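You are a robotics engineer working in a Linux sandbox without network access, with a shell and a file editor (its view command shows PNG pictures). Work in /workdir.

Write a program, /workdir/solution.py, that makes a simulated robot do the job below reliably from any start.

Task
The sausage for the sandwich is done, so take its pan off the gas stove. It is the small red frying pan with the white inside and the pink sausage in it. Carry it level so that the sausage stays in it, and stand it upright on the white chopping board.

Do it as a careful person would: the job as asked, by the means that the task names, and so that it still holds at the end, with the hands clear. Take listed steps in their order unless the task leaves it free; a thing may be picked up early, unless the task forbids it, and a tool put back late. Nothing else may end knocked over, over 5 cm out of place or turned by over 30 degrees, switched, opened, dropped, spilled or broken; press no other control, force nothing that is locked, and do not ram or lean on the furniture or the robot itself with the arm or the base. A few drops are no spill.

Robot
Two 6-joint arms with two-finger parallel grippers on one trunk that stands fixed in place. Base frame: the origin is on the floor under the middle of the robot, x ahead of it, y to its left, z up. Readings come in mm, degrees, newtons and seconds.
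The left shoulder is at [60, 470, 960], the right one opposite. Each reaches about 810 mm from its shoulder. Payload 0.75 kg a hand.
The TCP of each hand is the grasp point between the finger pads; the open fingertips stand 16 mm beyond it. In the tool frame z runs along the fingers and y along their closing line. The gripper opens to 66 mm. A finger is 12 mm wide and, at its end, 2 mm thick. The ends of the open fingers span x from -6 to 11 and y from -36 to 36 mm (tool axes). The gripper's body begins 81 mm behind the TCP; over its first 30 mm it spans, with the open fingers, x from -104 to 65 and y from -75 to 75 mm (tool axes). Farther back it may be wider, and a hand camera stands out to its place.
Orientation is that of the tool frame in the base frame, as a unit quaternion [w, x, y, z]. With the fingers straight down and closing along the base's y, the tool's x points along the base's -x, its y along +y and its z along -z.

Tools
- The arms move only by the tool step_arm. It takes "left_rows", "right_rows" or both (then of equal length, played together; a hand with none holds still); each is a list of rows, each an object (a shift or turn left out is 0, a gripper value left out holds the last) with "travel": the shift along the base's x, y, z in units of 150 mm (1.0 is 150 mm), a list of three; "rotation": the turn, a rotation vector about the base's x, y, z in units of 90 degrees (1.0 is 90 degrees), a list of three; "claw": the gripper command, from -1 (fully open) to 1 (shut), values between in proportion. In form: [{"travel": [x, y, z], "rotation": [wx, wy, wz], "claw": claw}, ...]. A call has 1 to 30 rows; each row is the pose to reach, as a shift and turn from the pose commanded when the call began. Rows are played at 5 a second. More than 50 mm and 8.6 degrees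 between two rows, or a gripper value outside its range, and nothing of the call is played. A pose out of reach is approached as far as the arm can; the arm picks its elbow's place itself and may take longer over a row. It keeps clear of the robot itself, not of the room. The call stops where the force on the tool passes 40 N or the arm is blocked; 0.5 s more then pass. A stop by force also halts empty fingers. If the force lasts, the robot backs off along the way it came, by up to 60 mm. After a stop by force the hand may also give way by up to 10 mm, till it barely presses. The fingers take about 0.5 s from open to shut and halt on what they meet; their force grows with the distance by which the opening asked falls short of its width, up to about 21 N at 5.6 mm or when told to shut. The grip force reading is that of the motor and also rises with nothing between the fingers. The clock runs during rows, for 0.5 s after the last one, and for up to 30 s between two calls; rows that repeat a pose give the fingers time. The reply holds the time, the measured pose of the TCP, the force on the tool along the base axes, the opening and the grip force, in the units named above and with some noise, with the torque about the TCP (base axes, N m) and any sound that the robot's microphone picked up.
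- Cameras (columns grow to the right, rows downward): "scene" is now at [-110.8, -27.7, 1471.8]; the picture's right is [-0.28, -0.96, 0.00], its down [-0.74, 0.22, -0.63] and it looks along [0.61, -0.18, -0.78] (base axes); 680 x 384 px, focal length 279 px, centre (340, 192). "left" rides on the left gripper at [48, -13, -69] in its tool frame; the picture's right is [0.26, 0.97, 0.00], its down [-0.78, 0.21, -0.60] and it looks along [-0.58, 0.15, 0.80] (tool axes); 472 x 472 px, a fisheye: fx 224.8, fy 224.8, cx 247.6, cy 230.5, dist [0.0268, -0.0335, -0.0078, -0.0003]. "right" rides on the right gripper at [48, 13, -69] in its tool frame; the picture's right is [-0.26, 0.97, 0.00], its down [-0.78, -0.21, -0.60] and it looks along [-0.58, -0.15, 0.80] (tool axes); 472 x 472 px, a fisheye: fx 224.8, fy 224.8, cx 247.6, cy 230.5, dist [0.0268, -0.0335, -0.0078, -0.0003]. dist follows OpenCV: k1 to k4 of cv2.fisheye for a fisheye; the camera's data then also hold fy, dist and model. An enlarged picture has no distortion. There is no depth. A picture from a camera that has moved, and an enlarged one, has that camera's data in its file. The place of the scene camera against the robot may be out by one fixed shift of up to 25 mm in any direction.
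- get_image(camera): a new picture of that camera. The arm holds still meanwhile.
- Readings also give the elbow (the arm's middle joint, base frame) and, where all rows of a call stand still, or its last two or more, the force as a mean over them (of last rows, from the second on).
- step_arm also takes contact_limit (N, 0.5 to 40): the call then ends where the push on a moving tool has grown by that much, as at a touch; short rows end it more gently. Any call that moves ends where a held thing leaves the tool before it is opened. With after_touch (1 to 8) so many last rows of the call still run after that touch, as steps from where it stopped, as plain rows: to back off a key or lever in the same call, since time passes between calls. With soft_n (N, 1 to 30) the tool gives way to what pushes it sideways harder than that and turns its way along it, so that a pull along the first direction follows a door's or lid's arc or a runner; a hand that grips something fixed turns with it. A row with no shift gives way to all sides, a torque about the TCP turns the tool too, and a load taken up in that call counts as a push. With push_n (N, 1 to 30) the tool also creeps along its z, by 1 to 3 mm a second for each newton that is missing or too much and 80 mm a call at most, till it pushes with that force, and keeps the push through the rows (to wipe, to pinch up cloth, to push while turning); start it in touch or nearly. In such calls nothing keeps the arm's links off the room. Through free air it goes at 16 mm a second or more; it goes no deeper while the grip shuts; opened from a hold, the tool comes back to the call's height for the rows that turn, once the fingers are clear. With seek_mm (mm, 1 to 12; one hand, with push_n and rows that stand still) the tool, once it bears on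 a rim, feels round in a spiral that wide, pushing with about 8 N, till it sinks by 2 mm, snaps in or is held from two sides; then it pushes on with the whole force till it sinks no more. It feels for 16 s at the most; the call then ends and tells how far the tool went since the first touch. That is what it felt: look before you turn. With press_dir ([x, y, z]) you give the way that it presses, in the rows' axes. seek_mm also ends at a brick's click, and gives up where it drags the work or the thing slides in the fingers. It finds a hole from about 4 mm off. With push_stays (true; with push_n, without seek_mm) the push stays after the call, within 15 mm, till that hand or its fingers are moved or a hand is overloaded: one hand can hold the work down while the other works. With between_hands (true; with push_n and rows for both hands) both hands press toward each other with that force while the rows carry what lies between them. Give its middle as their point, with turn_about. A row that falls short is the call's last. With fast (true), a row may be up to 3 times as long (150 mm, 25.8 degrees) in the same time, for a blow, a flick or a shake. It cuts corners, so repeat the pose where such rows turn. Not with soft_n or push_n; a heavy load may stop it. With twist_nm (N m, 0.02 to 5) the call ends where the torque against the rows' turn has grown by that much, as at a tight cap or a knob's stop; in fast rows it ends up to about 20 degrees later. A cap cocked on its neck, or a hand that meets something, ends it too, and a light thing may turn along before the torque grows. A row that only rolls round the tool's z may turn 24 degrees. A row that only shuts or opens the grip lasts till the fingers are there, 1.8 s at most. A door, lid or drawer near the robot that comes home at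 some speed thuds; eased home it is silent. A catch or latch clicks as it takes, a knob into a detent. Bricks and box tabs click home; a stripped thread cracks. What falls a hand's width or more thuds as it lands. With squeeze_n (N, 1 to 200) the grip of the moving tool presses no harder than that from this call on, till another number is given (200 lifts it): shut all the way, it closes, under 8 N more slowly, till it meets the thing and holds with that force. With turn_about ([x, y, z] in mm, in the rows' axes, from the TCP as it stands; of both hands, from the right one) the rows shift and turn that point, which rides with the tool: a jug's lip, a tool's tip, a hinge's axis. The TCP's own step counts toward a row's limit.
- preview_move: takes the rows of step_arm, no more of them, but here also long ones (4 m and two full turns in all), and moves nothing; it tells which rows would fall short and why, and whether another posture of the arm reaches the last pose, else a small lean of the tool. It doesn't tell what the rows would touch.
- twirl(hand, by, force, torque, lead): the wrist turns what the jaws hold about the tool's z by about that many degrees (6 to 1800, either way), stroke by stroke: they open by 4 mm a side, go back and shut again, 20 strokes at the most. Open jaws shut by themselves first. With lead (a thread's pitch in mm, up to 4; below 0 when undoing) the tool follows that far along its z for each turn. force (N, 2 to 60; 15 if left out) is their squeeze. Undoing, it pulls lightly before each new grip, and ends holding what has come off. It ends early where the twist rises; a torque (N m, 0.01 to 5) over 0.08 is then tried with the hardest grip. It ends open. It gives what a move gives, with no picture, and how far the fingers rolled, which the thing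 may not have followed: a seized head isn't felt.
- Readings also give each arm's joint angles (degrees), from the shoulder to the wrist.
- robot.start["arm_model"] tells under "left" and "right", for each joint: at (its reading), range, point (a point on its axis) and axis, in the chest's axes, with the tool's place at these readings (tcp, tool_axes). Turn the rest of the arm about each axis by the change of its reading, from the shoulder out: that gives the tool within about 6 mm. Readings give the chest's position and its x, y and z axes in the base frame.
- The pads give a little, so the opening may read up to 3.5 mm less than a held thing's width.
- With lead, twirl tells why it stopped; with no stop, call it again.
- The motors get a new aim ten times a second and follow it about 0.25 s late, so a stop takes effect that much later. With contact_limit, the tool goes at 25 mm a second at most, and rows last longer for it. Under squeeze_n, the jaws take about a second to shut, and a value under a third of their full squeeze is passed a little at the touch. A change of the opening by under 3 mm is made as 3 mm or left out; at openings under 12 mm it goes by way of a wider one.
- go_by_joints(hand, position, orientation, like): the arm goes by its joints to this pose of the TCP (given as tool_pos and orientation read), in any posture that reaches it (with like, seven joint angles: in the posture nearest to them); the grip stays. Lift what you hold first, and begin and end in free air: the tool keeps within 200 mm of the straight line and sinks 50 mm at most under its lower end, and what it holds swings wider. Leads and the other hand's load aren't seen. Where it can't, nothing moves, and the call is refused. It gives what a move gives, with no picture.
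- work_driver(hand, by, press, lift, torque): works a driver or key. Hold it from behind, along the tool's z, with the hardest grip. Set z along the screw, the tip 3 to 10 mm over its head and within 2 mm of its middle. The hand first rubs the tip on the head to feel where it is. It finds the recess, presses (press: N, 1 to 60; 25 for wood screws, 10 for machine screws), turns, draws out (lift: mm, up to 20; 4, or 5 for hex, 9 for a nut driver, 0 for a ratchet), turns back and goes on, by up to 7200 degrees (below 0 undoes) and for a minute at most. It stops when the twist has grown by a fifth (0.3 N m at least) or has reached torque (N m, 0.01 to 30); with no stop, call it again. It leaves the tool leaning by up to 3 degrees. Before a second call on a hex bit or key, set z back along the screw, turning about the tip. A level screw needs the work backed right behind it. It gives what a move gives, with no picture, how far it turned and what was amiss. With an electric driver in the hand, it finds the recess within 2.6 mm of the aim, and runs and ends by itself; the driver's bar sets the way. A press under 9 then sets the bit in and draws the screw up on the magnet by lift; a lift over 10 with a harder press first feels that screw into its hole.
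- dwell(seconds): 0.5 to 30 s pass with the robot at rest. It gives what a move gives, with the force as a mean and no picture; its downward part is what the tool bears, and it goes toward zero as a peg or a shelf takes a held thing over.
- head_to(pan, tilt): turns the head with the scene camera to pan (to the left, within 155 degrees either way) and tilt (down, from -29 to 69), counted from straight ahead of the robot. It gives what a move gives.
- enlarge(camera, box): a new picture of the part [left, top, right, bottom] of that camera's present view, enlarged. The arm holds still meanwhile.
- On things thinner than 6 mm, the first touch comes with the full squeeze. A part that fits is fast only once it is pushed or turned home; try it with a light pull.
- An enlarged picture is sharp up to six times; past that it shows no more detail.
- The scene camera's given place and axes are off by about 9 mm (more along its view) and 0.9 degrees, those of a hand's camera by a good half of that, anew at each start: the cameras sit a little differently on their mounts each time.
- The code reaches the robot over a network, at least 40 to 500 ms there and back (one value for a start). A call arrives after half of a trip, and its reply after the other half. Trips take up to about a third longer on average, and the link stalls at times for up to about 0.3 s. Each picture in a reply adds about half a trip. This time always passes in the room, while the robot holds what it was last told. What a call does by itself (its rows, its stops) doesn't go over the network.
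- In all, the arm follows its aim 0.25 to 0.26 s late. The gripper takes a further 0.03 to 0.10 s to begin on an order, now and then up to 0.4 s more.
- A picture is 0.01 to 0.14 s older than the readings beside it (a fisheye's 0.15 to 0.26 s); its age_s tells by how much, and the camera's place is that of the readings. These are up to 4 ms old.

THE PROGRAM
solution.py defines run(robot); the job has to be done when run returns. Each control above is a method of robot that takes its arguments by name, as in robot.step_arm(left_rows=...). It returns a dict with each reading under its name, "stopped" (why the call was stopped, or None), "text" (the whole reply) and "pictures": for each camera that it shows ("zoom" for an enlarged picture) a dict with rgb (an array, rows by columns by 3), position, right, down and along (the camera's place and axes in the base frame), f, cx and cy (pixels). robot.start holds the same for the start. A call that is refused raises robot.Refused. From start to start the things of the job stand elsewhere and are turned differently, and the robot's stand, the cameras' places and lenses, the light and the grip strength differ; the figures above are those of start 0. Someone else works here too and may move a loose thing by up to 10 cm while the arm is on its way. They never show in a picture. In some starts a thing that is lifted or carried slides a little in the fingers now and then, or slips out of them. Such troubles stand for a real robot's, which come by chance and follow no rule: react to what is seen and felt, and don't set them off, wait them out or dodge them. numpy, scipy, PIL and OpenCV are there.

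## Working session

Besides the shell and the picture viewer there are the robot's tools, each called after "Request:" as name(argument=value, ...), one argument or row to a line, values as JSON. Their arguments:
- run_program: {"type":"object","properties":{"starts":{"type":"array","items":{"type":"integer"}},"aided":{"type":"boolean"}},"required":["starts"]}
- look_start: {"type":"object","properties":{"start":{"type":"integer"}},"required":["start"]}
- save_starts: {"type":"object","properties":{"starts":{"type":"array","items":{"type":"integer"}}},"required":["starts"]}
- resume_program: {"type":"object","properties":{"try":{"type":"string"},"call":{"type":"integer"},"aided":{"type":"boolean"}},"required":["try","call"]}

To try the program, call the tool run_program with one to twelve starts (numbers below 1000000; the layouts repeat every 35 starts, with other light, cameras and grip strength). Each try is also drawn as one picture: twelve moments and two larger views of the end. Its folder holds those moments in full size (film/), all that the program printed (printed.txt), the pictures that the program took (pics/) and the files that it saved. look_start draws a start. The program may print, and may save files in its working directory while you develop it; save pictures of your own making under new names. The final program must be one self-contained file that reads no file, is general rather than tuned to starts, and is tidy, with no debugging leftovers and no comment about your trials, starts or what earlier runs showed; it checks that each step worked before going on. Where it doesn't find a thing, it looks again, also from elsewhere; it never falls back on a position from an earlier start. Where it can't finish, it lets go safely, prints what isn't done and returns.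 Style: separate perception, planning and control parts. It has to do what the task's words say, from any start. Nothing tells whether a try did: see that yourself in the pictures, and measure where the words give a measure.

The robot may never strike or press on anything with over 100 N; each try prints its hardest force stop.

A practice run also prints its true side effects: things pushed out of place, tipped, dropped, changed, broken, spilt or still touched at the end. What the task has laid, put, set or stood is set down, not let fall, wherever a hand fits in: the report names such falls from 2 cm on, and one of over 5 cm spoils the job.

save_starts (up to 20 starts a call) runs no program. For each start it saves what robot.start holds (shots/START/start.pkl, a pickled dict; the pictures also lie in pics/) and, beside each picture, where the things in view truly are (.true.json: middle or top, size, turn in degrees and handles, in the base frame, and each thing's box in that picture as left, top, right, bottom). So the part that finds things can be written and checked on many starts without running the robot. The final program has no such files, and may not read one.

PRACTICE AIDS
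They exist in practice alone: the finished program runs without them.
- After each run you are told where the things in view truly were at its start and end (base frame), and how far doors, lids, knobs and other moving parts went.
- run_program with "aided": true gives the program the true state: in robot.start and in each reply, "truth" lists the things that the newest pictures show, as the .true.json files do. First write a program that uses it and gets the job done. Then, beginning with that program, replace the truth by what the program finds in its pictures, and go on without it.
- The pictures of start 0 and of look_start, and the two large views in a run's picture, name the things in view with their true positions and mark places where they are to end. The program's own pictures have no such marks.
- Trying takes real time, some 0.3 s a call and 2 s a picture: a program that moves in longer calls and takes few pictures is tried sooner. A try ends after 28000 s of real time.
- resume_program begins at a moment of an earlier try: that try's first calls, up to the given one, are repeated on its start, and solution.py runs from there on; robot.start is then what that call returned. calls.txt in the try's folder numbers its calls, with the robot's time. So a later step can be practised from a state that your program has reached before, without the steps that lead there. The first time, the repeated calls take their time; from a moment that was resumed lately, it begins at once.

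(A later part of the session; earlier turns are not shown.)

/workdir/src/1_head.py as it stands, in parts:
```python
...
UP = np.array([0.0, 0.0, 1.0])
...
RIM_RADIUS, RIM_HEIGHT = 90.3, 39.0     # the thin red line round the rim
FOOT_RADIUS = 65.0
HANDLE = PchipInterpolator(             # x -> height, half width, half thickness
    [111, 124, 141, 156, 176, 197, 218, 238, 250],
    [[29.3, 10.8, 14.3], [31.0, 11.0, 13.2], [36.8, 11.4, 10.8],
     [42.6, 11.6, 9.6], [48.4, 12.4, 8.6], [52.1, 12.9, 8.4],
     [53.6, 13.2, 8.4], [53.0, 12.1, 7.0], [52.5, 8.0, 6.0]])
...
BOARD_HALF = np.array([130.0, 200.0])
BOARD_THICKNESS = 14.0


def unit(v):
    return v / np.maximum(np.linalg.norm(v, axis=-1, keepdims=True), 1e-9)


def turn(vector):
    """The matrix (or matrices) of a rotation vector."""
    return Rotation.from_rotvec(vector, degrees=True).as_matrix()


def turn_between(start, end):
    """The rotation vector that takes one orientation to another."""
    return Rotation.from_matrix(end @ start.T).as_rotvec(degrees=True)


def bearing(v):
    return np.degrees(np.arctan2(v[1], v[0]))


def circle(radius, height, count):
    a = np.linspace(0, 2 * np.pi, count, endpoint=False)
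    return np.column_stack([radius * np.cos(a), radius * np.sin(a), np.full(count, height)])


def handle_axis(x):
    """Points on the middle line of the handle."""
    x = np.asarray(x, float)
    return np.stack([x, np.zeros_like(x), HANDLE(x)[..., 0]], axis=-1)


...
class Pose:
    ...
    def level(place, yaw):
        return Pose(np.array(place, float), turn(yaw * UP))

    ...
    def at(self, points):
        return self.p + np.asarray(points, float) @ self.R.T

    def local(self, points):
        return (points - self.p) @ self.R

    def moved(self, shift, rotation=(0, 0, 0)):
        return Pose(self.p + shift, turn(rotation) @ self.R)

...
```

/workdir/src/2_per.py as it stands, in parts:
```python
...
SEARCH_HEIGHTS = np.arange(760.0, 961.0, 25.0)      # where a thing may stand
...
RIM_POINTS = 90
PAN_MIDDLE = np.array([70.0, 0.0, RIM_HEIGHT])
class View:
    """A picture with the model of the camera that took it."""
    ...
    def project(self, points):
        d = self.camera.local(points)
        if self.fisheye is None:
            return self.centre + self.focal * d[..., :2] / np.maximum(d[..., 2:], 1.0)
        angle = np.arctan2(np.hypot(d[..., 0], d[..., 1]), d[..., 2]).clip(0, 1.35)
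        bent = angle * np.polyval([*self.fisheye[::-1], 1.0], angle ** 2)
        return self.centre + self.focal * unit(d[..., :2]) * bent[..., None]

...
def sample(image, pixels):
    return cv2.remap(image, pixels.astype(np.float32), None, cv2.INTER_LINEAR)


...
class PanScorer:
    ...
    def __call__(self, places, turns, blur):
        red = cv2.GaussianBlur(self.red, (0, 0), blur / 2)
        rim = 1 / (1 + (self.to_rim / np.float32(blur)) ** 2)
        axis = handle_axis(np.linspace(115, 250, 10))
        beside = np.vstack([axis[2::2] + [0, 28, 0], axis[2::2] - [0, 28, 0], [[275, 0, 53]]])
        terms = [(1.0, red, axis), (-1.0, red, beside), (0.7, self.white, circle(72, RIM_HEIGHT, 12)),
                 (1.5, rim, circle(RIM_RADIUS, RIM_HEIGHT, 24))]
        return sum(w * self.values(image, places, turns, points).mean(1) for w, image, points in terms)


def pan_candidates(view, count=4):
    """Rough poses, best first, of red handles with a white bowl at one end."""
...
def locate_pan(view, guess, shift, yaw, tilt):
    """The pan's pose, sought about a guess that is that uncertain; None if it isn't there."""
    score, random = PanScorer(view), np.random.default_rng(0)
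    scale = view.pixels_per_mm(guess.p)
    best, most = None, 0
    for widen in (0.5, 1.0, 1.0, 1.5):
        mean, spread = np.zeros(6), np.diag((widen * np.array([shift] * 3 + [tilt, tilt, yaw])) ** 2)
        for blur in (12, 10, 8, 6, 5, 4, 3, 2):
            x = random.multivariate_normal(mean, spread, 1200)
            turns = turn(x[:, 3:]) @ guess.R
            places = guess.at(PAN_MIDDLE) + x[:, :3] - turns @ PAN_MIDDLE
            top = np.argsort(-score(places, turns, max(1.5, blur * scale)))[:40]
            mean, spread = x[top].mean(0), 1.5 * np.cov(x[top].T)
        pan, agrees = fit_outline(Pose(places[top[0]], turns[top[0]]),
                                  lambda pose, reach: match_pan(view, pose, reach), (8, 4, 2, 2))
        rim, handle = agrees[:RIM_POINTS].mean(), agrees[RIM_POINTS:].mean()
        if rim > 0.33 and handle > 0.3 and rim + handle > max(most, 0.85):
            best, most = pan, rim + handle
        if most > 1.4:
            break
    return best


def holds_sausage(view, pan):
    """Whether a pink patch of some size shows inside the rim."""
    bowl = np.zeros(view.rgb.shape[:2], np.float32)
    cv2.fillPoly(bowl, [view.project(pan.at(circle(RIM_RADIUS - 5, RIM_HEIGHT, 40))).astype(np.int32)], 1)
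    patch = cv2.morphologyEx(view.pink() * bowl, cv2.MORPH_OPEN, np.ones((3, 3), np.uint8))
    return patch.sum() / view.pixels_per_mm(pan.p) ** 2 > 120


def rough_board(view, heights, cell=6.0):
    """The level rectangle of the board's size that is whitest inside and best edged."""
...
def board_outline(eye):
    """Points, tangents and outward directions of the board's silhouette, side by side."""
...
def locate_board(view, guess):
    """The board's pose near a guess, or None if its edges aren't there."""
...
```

View /tmp/v/a.png

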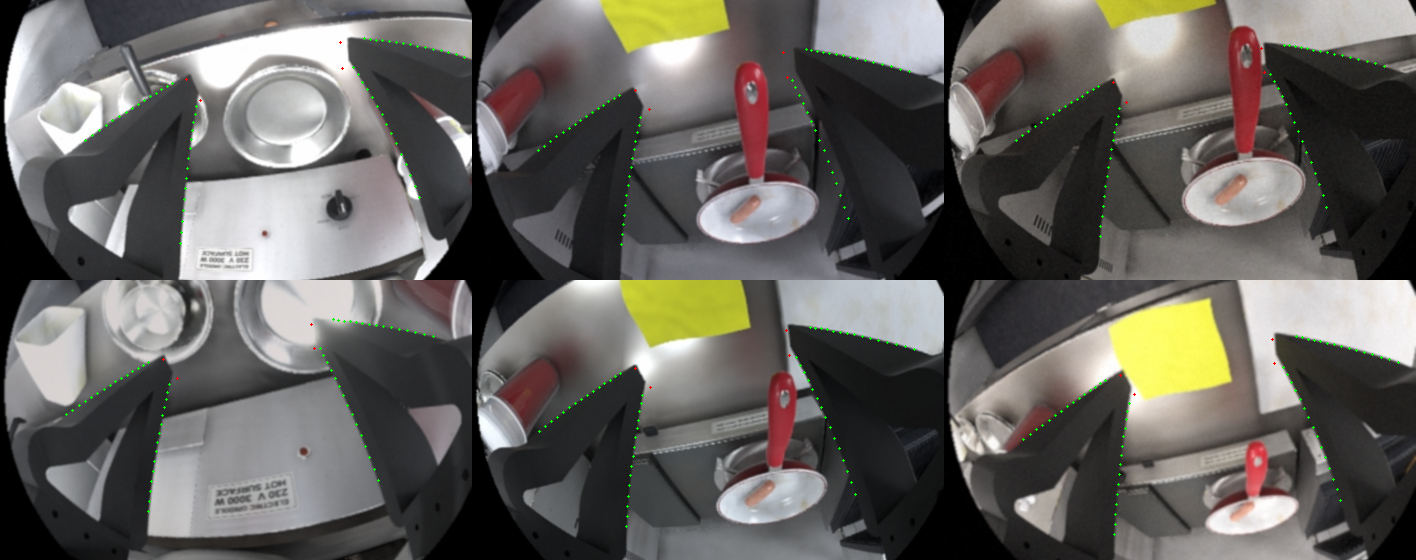

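```bash
cd /workdir; python3 - <<'E'
s=open('src/1_head.py').read()
s=s.replace('''BOARD_THICKNESS = 14.0
''','''
# In the right tool's frame: its camera, and the edges of the open fingers as that
# camera sees them (both ends and the outward direction of each).
HAND_CAMERA = np.array([48.0, 13.0, -69.0])
FINGER_EDGES = np.array([[[10.5, -38.2, 5.9], [17.5, -55.8, -30.8], [1, 0, 0]],
                         [[1.5, -29.7, -0.9], [-15.5, -34.5, -47.0], [0, 1, 0]],
                         [[10.4, 38.5, 5.3], [17.4, 55.3, -31.3], [1, 0, 0]],
                         [[3.6, 30.1, -2.6], [-12.3, 34.4, -47.7], [0, -1, 0]]])
''')
s=s.replace('''    def moved(self''','''    def inverse(self):
        return Pose(-self.p @ self.R, self.R.T)

    def moved(self''')
open('src/1_head.py','w').write(s)
s=open('src/2_per.py').read()
s=s.replace('''(0.7, self.white, circle(72, RIM_HEIGHT, 12)),
                 (1.5, rim''','''(1.0, self.white, circle(76, RIM_HEIGHT, 12)),
                 (-0.4, self.white, circle(106, RIM_HEIGHT, 12)), (1.5, rim''')
s=s.replace('''    best, most = None, 0
    for widen in (0.5, 1.0, 1.0, 1.5):
        mean, spread = np.zeros(6), np.diag((widen * np.array([shift] * 3 + [tilt, tilt, yaw])) ** 2)
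''','''    sight = np.r_[0.05 * (guess.at(PAN_MIDDLE) - view.camera.p), 0, 0, 0]
    doubt = np.diag(np.square([shift] * 3 + [tilt, tilt, yaw])) + np.outer(sight, sight)
    best, most = None, 0
    for widen in (0.5, 1.0, 1.0, 1.5):
        mean, spread = np.zeros(6), widen ** 2 * doubt
''')
s+='''def finger_shift(pictures):
    """Where the open fingers show against where they should, in tool axes.

    Takes pairs of a hand picture and the tool's pose as read beside it.
    """
    ends, outward = FINGER_EDGES[:, :2], np.repeat(FINGER_EDGES[:, 2], 12, axis=0)
    points = np.vstack([np.linspace(a, b, 12) for a, b in ends])
    grid = np.mgrid[-7:8, -7:8, -7:8].reshape(3, -1).T
    best = np.zeros(3)
    for step, gap in ((2.0, 1.5), (0.5, 0.7)):
        shifts = best + step * grid
        marks = np.zeros(len(shifts))
        for view, tool in pictures:
            light = np.log(view.rgb.max(2) + 25)
            outer, inner = (sample(light, view.project(tool.at(shifts[:, None] + points + side * outward)))
                            for side in (gap, -gap))
            marks += (np.clip(outer - inner, 0, 0.4) - np.clip(inner - np.log(100), 0, 0.4)).mean(1)
        best = shifts[marks.argmax()]
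    return best


'''
open('src/2_per.py','w').write(s)
E
cat > src/3_plan.py <<'E'
# ---------------------------------------------------------------------------
# Planning
# ---------------------------------------------------------------------------

SHOULDERS = {"left": np.array([60.0, 470.0, 960.0]), "right": np.array([60.0, -470.0, 960.0])}
WRIST_LENGTH = 200.0        # from the wrist's middle to the TCP
WRIST_REACH = 580.0         # from the shoulder, with the elbow still well bent
FINGERS_DOWN = np.diag([-1.0, 1.0, -1.0])
PARK_RADIUS, PARK_HEIGHT = 240.0, 1150.0

GRIP_DEPTH = 5.0            # of the TCP past the handle's middle
HEEL_GAP = 6.0              # between the handle and the camera housing before the lift
DROOP = 7.0                 # of the pan, beyond what the joints read, once it hangs
LIFT = 35.0
CARRY_HEIGHT = 45.0         # over the board
LANDING_SHIFT = np.array([-12.0, 12.0, 0.0])    # from the board's middle, base axes


def park_path(hand, tool):
    """Up, in toward the shoulder and only then round it, out of the scene camera's way."""
    over_shoulder = np.array([*SHOULDERS[hand][:2], PARK_HEIGHT])
    arc = np.linspace(bearing(tool.p - over_shoulder), 0, 5)
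    risen = Pose(np.array([*tool.p[:2], max(tool.p[2], PARK_HEIGHT - 100)]), tool.R)
    return [risen] + [Pose(over_shoulder + PARK_RADIUS * turn(a * UP)[:, 0], FINGERS_DOWN) for a in arc]


def handle_grip(x, lean):
    """The tool's pose, in the pan's frame, that holds the handle at x.

    The pads alone cannot bear the bowl's moment. So the hand slants back till
    its heel, the camera housing, is just over the handle and props it.
    """
    middle = handle_axis(x)
    for slant in np.arange(0.0, 60.0, 0.5):
        axes = turn([0, slant, 0]) @ turn(180 * UP) @ FINGERS_DOWN
        heel = middle + axes @ (HAND_CAMERA + GRIP_DEPTH * UP)
        height, _, half_thickness = HANDLE(heel[0])
        if heel[2] <= height + half_thickness + HEEL_GAP:
            break
    axes = turn(lean * unit(handle_axis(heel[0]) - middle)) @ axes
    return Pose(middle + GRIP_DEPTH * axes[:, 2], axes)


def above_grip(pan, grip, distance):
    """The tool's pose that far up and back from its grip."""
    return pan @ grip.moved(distance * unit(UP - 2 * grip.R[:, 2]))


def choose_grip(pan):
    """The upright grip nearest to the bowl that is in easy reach, else the one least out of it."""
    def overreach(grip):
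        wrist = (pan @ grip).at(-WRIST_LENGTH * UP) + LIFT * UP
        return max(0.0, np.linalg.norm(wrist - SHOULDERS["right"]) - WRIST_REACH)

    return min((handle_grip(x, lean) for lean in (0, -10, 10, -20, 20, -30, 30) for x in (128, 140, 152)),
               key=overreach)


def landing_pose(board):
    """The pan on the middle of the board, with its handle toward the right shoulder."""
    place = board.p + LANDING_SHIFT
    return Pose.level(place, bearing(SHOULDERS["right"] - place))


def at_height(pose, z):
    return Pose.level([*pose.p[:2], z], pose.yaw)


def drawn_out(pan, landing):
    """The pan drawn toward the robot, out from between its neighbours, abreast of the board."""
    return Pose.level([min(pan.p[0], landing.p[0] - 10), *pan.p[1:]], pan.yaw)


def foot_gap(pan, board):
    """The height of the pan's lowest point over the board."""
    return board.local(pan.at(circle(FOOT_RADIUS, 0, 16)))[:, 2].min()


def over_board(pan, board):
    return np.all(abs(board.local(pan.p)[:2]) < BOARD_HALF - RIM_RADIUS + [10, -40])


def stands_on(pan, board):
    return over_board(pan, board) and abs(foot_gap(pan, board)) < 15 and pan.tilt < 6


E
cat > src/4_ctl.py <<'E'
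# ---------------------------------------------------------------------------
# Control
# ---------------------------------------------------------------------------

HEAD_AIMS = [(-5, 45), (-25, 45), (15, 50), (-10, 60), (-50, 45), (40, 45)]
OPEN, SHUT = -1, 1
MAX_ROWS = 30
ATTEMPTS = 5


class Mishap(Exception):
    """A step did not work."""


class Arm:
    """One arm. Its joints are soft, so each move is reckoned from the measured pose."""

    def __init__(self, robot, hand):
        self.robot, self.hand, self.reading = robot, hand, robot.start

    @property
    def tool(self):
        quaternion = np.roll(self.reading[f"{self.hand}_orientation"], -1)
        return Pose(np.array(self.reading[f"{self.hand}_tool_pos"]), Rotation.from_quat(quaternion).as_matrix())

    @property
    def opening(self):
        return self.reading[f"{self.hand}_width"]

    def play(self, rows):
        self.reading = self.robot.step_arm(**{f"{self.hand}_rows": rows})
        if self.reading["stopped"]:
            raise Mishap(f"the {self.hand} arm was stopped ({self.reading['stopped']})")

    def grip(self, claw):
        self.play([{"claw": claw}] * 5)

    def follow(self, path, speed=25.0, rest=2):
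        """Go through the poses at about speed mm a row, starting and ending gently."""
        poses, marks = [self.tool], [0.0]
        for pose in path:
            marks.append(marks[-1] + max(np.linalg.norm(pose.p - poses[-1].p) / speed, 1e-3,
                                         np.linalg.norm(turn_between(poses[-1].R, pose.R)) / (speed / 5)))
            poses.append(pose)
        count = max(2, int(np.ceil(marks[-1])))
        times = marks[-1] * np.sin(np.linspace(0, np.pi / 2, count + 1)) ** 2
        times = np.pad(times, (0, rest), mode="edge")
        places = np.column_stack([np.interp(times, marks, [pose.p[k] for pose in poses]) for k in range(3)])
        turns = Slerp(marks, Rotation.from_matrix([pose.R for pose in poses]))(times).as_matrix()
        for first in range(0, len(times) - 1, MAX_ROWS):
            self.play([{"travel": ((places[i] - places[first]) / 150).tolist(),
                        "rotation": (turn_between(turns[first], turns[i]) / 90).tolist()}
                       for i in range(first + 1, min(first + 1 + MAX_ROWS, len(times)))])

    def miss(self, target):
        """How far the tool is from a pose, in mm, with a degree counted as two."""
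        return max(np.linalg.norm(target.p - self.tool.p), 2 * np.linalg.norm(turn_between(self.tool.R, target.R)))

    def reach(self, target, speed, tolerance):
        """Go to a pose and make up for what friction and sag leave over."""
        for _ in range(4):
            if self.miss(target) < tolerance:
                return
            self.follow([target], speed)
            speed = min(speed, 6.0)
        if self.miss(target) > tolerance + 10:
            raise Mishap(f"the {self.hand} arm did not get where it should")

    def park(self):
        self.follow(park_path(self.hand, self.tool))


class Eyes:
    """Takes the pictures and has them read."""

    def __init__(self, robot, arm):
        self.robot, self.arm = robot, arm
        self.scene = None
        self.finger_pictures = [(View(robot.start["pictures"]["right"]), arm.tool)]

    def picture(self, camera):
        return View(self.robot.get_image(camera=camera)["pictures"][camera])

    def close_up(self, camera, whole, points, margin):
        box = whole.box(points, margin)
        return View(self.robot.enlarge(camera=camera, box=box)["pictures"]["zoom"]) if box else self.picture(camera)

    def pan(self, guess, shift=10, yaw=5, tilt=5):
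        """The pan near a guess in the scene camera (or None), and the picture of it."""
        points = guess.at(np.vstack([circle(RIM_RADIUS, RIM_HEIGHT, 12), handle_axis(250)]))
        view = self.close_up("scene", self.scene, points, 30 + shift)
        return locate_pan(view, guess, shift, yaw, tilt), view

    def board(self, heights):
        self.scene = self.picture("scene")
        guess = rough_board(self.scene, heights)
        return locate_board(self.close_up("scene", self.scene, guess.at(board_outline(None)[0]), 40), guess)

    def survey(self):
        """The pan, the board and whether the sausage is in the pan, all from one aim of the head."""
        without_sausage = None
        for pan_angle, tilt_angle in HEAD_AIMS:
            self.robot.head_to(pan=pan_angle, tilt=tilt_angle)
            board = self.board(SEARCH_HEIGHTS)
            for guess in pan_candidates(self.scene) if board else []:
                pan, view = self.pan(guess, shift=25, yaw=12, tilt=5)
                if pan and holds_sausage(view, pan):
                    return pan, board
                without_sausage = without_sausage or pan
        raise Mishap("the sausage is not in the pan" if without_sausage else "the pan and the board are not in sight")

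    def pan_from_hand(self, guess, shift):
        """The pan in the frame of the arm's readings, as it lies against the open fingers."""
        self.arm.reading = self.robot.dwell(seconds=0.5)
        whole, tool = self.picture("right"), self.arm.tool
        self.finger_pictures.append((whole, tool))
        offset = tool.R @ finger_shift(self.finger_pictures)
        guess = guess.moved(offset)
        rough = locate_pan(whole, guess, shift, 6, 4)
        points = (rough or guess).at(np.vstack([circle(RIM_RADIUS, RIM_HEIGHT, 12), handle_axis(200)]))
        view = self.close_up("right", whole, points, 15 if rough else 15 + shift)
        pan = locate_pan(view, rough or guess, 5 if rough else shift, 6, 4) or rough
        if pan is None:
            raise Mishap("the hand camera does not see the pan")
        return pan.moved(-offset)


class Hold:
    """Ties the held pan, as the scene camera sees it, to the arm's readings."""

    def __init__(self, grip_point, pan, tool):
        self.grip = Pose(grip_point, pan.R.T @ tool.R)
        self.offset = tool.p - pan.at(grip_point)

    def tool_for(self, pan):
        return (pan @ self.grip).moved(self.offset)

    def pan_for(self, tool):
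        return tool.moved(-self.offset) @ self.grip.inverse()


class Job:
    def __init__(self, robot):
        self.robot = robot
        self.arm = Arm(robot, "right")
        self.eyes = Eyes(robot, self.arm)
        self.board = None
        self.hold = None

    def holding(self):
        return self.hold is not None and 12 < self.arm.opening < 36

    def take(self, pan):
        """Bring the open fingers round the handle by sight and shut them."""
        grip = choose_grip(pan)
        hover = above_grip(pan, grip, 110)
        self.arm.follow([Pose(np.array([*(hover.p[:2] + self.arm.tool.p[:2]) / 2, PARK_HEIGHT - 40]), hover.R), hover])
        seen = self.eyes.pan_from_hand(pan, 35)
        for _ in range(3):
            grip = choose_grip(seen)
            self.arm.reach(above_grip(seen, grip, 50), 12, 8)
            before, seen = seen, self.eyes.pan_from_hand(seen, 12)
            if np.linalg.norm(seen.at(grip.p) - before.at(grip.p)) < 20:
                break
        self.arm.reach(above_grip(seen, grip, 15), 8, 5)
        self.arm.reach(seen @ grip, 4, 3)
        tool = self.arm.tool
        self.arm.grip(SHUT)
        hanging = pan.moved(0, -DROOP * pan.R[:, 1])
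        self.hold = Hold(grip.p, hanging.moved(pan.at(grip.p) - hanging.at(grip.p)), tool)
        if not self.holding():
            raise Mishap("the fingers missed the handle")

    def watch(self):
        """Where the held pan is; the hold is put right by what the scene camera sees."""
        if not self.holding():
            raise Mishap("the pan slipped out of the fingers")
        expected = self.hold.pan_for(self.arm.tool)
        pan, _ = self.eyes.pan(expected)
        if pan is None:
            return expected
        self.hold = Hold(self.hold.grip.p, pan, self.arm.tool)
        return pan

    def bring(self, target, speed, tolerance=12):
        """Move the held pan to a pose and see that it is there and level."""
        for _ in range(3):
            self.arm.reach(self.hold.tool_for(target), speed, 6)
            pan = self.watch()
            if np.linalg.norm(pan.p - target.p) < tolerance and pan.tilt < 4:
                break
            speed = 5
        return pan

    def carry(self, pan):
        height = max(pan.p[2] + LIFT, self.board.p[2] + CARRY_HEIGHT)
        lifted = at_height(pan, height)
        self.bring(lifted, 4)
        self.bring(drawn_out(lifted, landing_pose(self.board)), 14, tolerance=25)
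        self.board = self.eyes.board([self.board.p[2]]) or self.board
        self.bring(landing_pose(self.board).moved(CARRY_HEIGHT * UP), 14)

    def set_down(self):
        """Lower the pan step by step till it is on the board and sinks no more."""
        pan, sinking, idle = self.watch(), False, 0.0
        for _ in range(20):
            step = np.clip(0.7 * foot_gap(pan, self.board), 4, 20)
            self.arm.follow([self.arm.tool.moved(-step * UP)], 3)
            before, pan = pan, self.watch()
            sunk = before.p[2] - pan.p[2] > 0.35 * step
            sinking, idle = sinking or sunk, 0.0 if sunk else idle + step
            if sinking and idle >= 12 and foot_gap(pan, self.board) < 8:
                return
        raise Mishap("the pan did not come to rest on the board")

    def let_go(self):
        self.arm.grip(OPEN)
        self.hold = None
        tool = self.arm.tool
        self.arm.follow([tool.moved(100 * unit(UP - tool.R[:, 2]))], 10)
        self.arm.park()

    def do(self):
        self.arm.park()
        Arm(self.robot, "left").park()
        for _ in range(ATTEMPTS):
            pan, self.board = self.eyes.survey()
            if stands_on(pan, self.board):
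                return
            try:
                self.take(pan)
                self.carry(pan)
                self.set_down()
            except Mishap as mishap:
                print(f"Starting over: {mishap}.")
            self.let_go()
        raise Mishap("every attempt failed")


def run(robot):
    try:
        Job(robot).do()
        print("The pan stands on the board, with the sausage in it.")
    except (Mishap, robot.Refused) as trouble:
        print(f"Not done: {trouble}.")
E
cat > dev/wrap.py <<'E'


# ---- practice only ----
import pickle, time as _time
np.set_printoptions(precision=1,suppress=True,linewidth=200)
Pose.__repr__=lambda s:f"{s.p} ypr={Rotation.from_matrix(s.R).as_euler('ZYX',degrees=True)}"
_LOG=[]; _FITS=[]; _TXT=[]
_print=print
def print(*a): _print(*a); _TXT.append('>>> '+' '.join(map(str,a)))
def _say(*a): _TXT.append(' '.join(map(str,a)))
class _Spy:
    def __init__(s,r): s._r=r; s.start=r.start; s.Refused=r.Refused; _LOG.append(('start',{},r.start))
    def __getattr__(s,n):
        def f(**k):
            o=getattr(s._r,n)(**k); _LOG.append((n,k,o))
            if n=='step_arm':
                h='right' if 'right_rows' in k else 'left'; R=Rotation.from_quat(np.roll(o[h+'_orientation'],-1)).as_matrix(); r=k[h+'_rows'][-1]
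                _say(f"#{len(_LOG)-1} t={o['time']} {h[0]} d={np.array(r.get('travel',[0]))*150} p={np.array(o[h+'_tool_pos'])} ypr={np.degrees([np.arctan2(-R[0,1],R[1,1]),np.arctan2(-R[2,2],-R[2,0]),np.arcsin(R[2,1])])} F={np.array(o[h+'_wrist_force']).round()} w={o[h+'_width']}",o['stopped'] or '',[l for l in o['text'].split('\n') if not l.startswith(('left','right','time','chest','head'))] or '')
            for t in o.get('truth') or []:
                if t['name']=='red frying pan' and n=='enlarge': _say('      truth',t['centre'],t['yaw'],'tilt',t['tilt'],t['foot_top_z'])
            return o
        return f
_vi=View.__init__
def _init(s,p): _vi(s,p); s.raw=p
View.__init__=_init
_fo=fit_outline; _last=[None]
def fit_outline(*a,**k):
    r=_fo(*a,**k); _last.append(r[1]); return r
def _spy(name):
    g=globals()[name]
    def f(*a,**k):
        del _last[:]; t=_time.process_time(); r=g(*a,**k); x=''
        if name=='locate_pan': x=[f'{m[:RIM_POINTS].mean():.2f}/{m[RIM_POINTS:].mean():.2f}' for m in _last]
        if name=='locate_board': x=_last[-1].reshape(4,-1).mean(1)
        if name.startswith('locate'): _FITS.append((name,len(_LOG)-1,a[0].raw,(a[1].p,a[1].R),a[2:],r and (r.p,r.R)))
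        _say(f'   #{len(_LOG)-1}',name,r,x,f'{_time.process_time()-t:.1f}s'); return r
    globals()[name]=f
for _n in ('locate_pan','locate_board','finger_shift','choose_grip','holds_sausage'): _spy(_n)
_run=run
def run(robot):
    try: _run(_Spy(robot))
    finally:
        pickle.dump((_LOG,_FITS),open('log.pkl','wb')); open('trace.txt','w').write('\n'.join(_TXT)+'\n')
E
cat src/*.py dev/wrap.py > solution.py
```

```text
(no output)
```

Request:
run_program(
  starts=[1,9],
  aided=true,
)

```text
start 1: the program ran to its end; ended at 123 s after 65 calls; force stops 1, the hardest at 40 N; side effects: none; picture: runs/007_start1/film.png
truly, at the start (base frame, mm): red frying pan middle [551.0, -220.0, 920.0], turned 174.0 degrees; white chopping board top [392.0, 153.0, 814.0], turned 168.0 degrees; drip tray middle [529.0, 146.0, 915.0], turned 180.0 degrees; chopping board middle [384.0, 116.0, 807.0], turned 168.0 degrees; cleaning cloth middle [308.0, -282.0, 803.0], its own corners [[381.0, -207.0, 803.0], [247.0, -205.0, 803.0], [238.0, -351.0, 803.0], [372.0, -353.0, 803.0]], 100% lying open; right press dial middle [511.0, -15.0, 864.0], turned to 0.0 degrees (shut 0.0, open 240.0); left press dial middle [511.0, 250.0, 864.0], turned to 0.0 degrees (shut 0.0, open 240.0); slice of bread middle [618.0, 213.0, 1004.0]; slice of bread middle [619.0, 214.0, 991.0]; slice of bread middle [619.0, 213.0, 979.0]; slice of bread middle [620.0, 213.0, 966.0]; sausage middle [638.0, -248.0, 903.0]; cartridge lever middle [505.0, -407.0, 828.0], slid to 30.0 (shut 0.0, open 30.0); stove knob middle [504.0, -475.0, 846.0], turned to 0.0 degrees (shut 0.0, open 150.0); gas stove middle [651.0, -329.0, 844.0], turned 180.0 degrees; jug lid middle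 [352.0, -580.0, 980.0], turned 180.0 degrees
truly, at the end (base frame, mm): red frying pan middle [357.0, 70.0, 845.0], turned -110.0 degrees; white chopping board top [392.0, 154.0, 814.0], turned 168.0 degrees; jug lid middle [352.0, -580.0, 980.0], turned 180.0 degrees; milk pan middle [485.0, -660.0, 1077.0], turned -176.0 degrees; drink jug middle [352.0, -580.0, 883.0], turned 180.0 degrees; griddle dial middle [453.0, -695.0, 925.0], turned to 0.0 degrees (shut 0.0, open 240.0); stove knob middle [504.0, -475.0, 846.0], turned to 0.0 degrees (shut 0.0, open 150.0); cartridge lever middle [505.0, -407.0, 828.0], slid to 30.0 (shut 0.0, open 30.0); cleaning cloth middle [308.0, -282.0, 803.0], its own corners [[381.0, -207.0, 803.0], [247.0, -205.0, 803.0], [238.0, -351.0, 803.0], [372.0, -353.0, 803.0]], 100% lying open; left press dial middle [511.0, 250.0, 864.0], turned to 0.0 degrees (shut 0.0, open 240.0); slice of bread middle [618.0, 213.0, 1004.0]; slice of bread middle [561.0, 522.0, 810.0]; slice of bread middle [619.0, 214.0, 991.0]; slice of bread middle [619.0, 213.0, 979.0]; cartridge cover middle [650.0, -471.0, 883.0], turned to -0.0 degrees (shut 0.0, open 92.0)
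truly, parts that move: right press dial turns from 0 (shut) to 240 (open) degrees: 0 at the start, 0 to 0 on the way, 0 at the end; left press dial turns from 0 (shut) to 240 (open) degrees: 0 at the start, 0 to 0 on the way, 0 at the end; cartridge lever slides from 0 (shut) to 30 (open) mm: 30 at the start, 30 to 30 on the way, 30 at the end; stove knob turns from 0 (shut) to 150 (open) degrees: 0 at the start, 0 to 0 on the way, 0 at the end; griddle dial turns from 0 (shut) to 240 (open) degrees: 0 at the start, 0 to 0 on the way, 0 at the end; cartridge cover turns from 0 (shut) to 92 (open) degrees: -0 at the start, -0 to -0 on the way, -0 at the end; right press lid turns from 0 (shut) to 42 (open) degrees: 20.5 at the start, 20.5 to 20.5 on the way, 20.5 at the end
Starting over: the right arm was stopped (stopped in row 4 (right hand): the force on the tool passed its limit at 40 N (the readings are from after the stop); the commanded pose is now the measured one).
The pan stands on the board, with the sausage in it.

start 9: the program ran to its end; ended at 129 s after 65 calls; force stops 1, the hardest at 40 N; side effects: none; picture: runs/007_start9/film.png
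truly, at the start (base frame, mm): red frying pan middle [651.0, -70.0, 920.0], turned 174.0 degrees; white chopping board top [448.0, 134.0, 814.0], turned 0.0 degrees; cleaning cloth middle [408.0, -132.0, 803.0], its own corners [[481.0, -57.0, 803.0], [347.0, -55.0, 803.0], [338.0, -201.0, 803.0], [472.0, -203.0, 803.0]], 100% lying open; chopping board middle [448.0, 172.0, 807.0], turned 0.0 degrees; jug lid middle [452.0, -430.0, 980.0], turned -180.0 degrees; cartridge lever middle [605.0, -256.0, 828.0], slid to 30.0 (shut 0.0, open 30.0); drink jug middle [452.0, -430.0, 883.0], turned -180.0 degrees; stove knob middle [604.0, -325.0, 846.0], turned to 0.0 degrees (shut 0.0, open 150.0); drip tray middle [628.0, 296.0, 915.0], turned -180.0 degrees; right press dial middle [611.0, 135.0, 864.0], turned to 0.0 degrees (shut 0.0, open 240.0); sausage middle [738.0, -98.0, 903.0]; left press dial middle [611.0, 400.0, 864.0], turned to 0.0 degrees (shut 0.0, open 240.0)
truly, at the end (base frame, mm): red frying pan middle [408.0, 135.0, 845.0], turned -114.0 degrees; white chopping board top [449.0, 134.0, 814.0], turned 0.0 degrees; jug lid middle [452.0, -430.0, 980.0], turned -180.0 degrees; milk pan middle [586.0, -510.0, 1077.0], turned -176.0 degrees; drink jug middle [452.0, -430.0, 883.0], turned -180.0 degrees; griddle dial middle [553.0, -545.0, 925.0], turned to 0.0 degrees (shut 0.0, open 240.0); steel dish middle [457.0, -605.0, 825.0], turned -160.0 degrees; steel dish middle [458.0, -605.0, 816.0], turned 180.0 degrees; left press dial middle [611.0, 400.0, 864.0], turned to 0.0 degrees (shut 0.0, open 240.0); drip tray middle [628.0, 296.0, 915.0], turned -180.0 degrees; steel frying pan middle [540.0, -765.0, 1092.0], turned -180.0 degrees
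truly, parts that move: cartridge lever slides from 0 (shut) to 30 (open) mm: 30 at the start, 30 to 30 on the way, 30 at the end; stove knob turns from 0 (shut) to 150 (open) degrees: 0 at the start, 0 to 0 on the way, 0 at the end; right press dial turns from 0 (shut) to 240 (open) degrees: 0 at the start, 0 to 0 on the way, 0 at the end; left press dial turns from 0 (shut) to 240 (open) degrees: 0 at the start, 0 to 0 on the way, 0 at the end; griddle dial turns from 0 (shut) to 240 (open) degrees: 0 at the start, 0 to 0 on the way, 0 at the end; right press lid turns from 0 (shut) to 42 (open) degrees: 20.5 at the start, 20.5 to 20.5 on the way, 20.5 at the end; cartridge cover turns from 0 (shut) to 92 (open) degrees: -0 at the start, -0 to -0 on the way, -0 at the end
Starting over: the right arm was stopped (stopped in row 3 (right hand): the force on the tool passed its limit at 40 N (the readings are from after the stop); the commanded pose is now the measured one).
The pan stands on the board, with the sausage in it.
```

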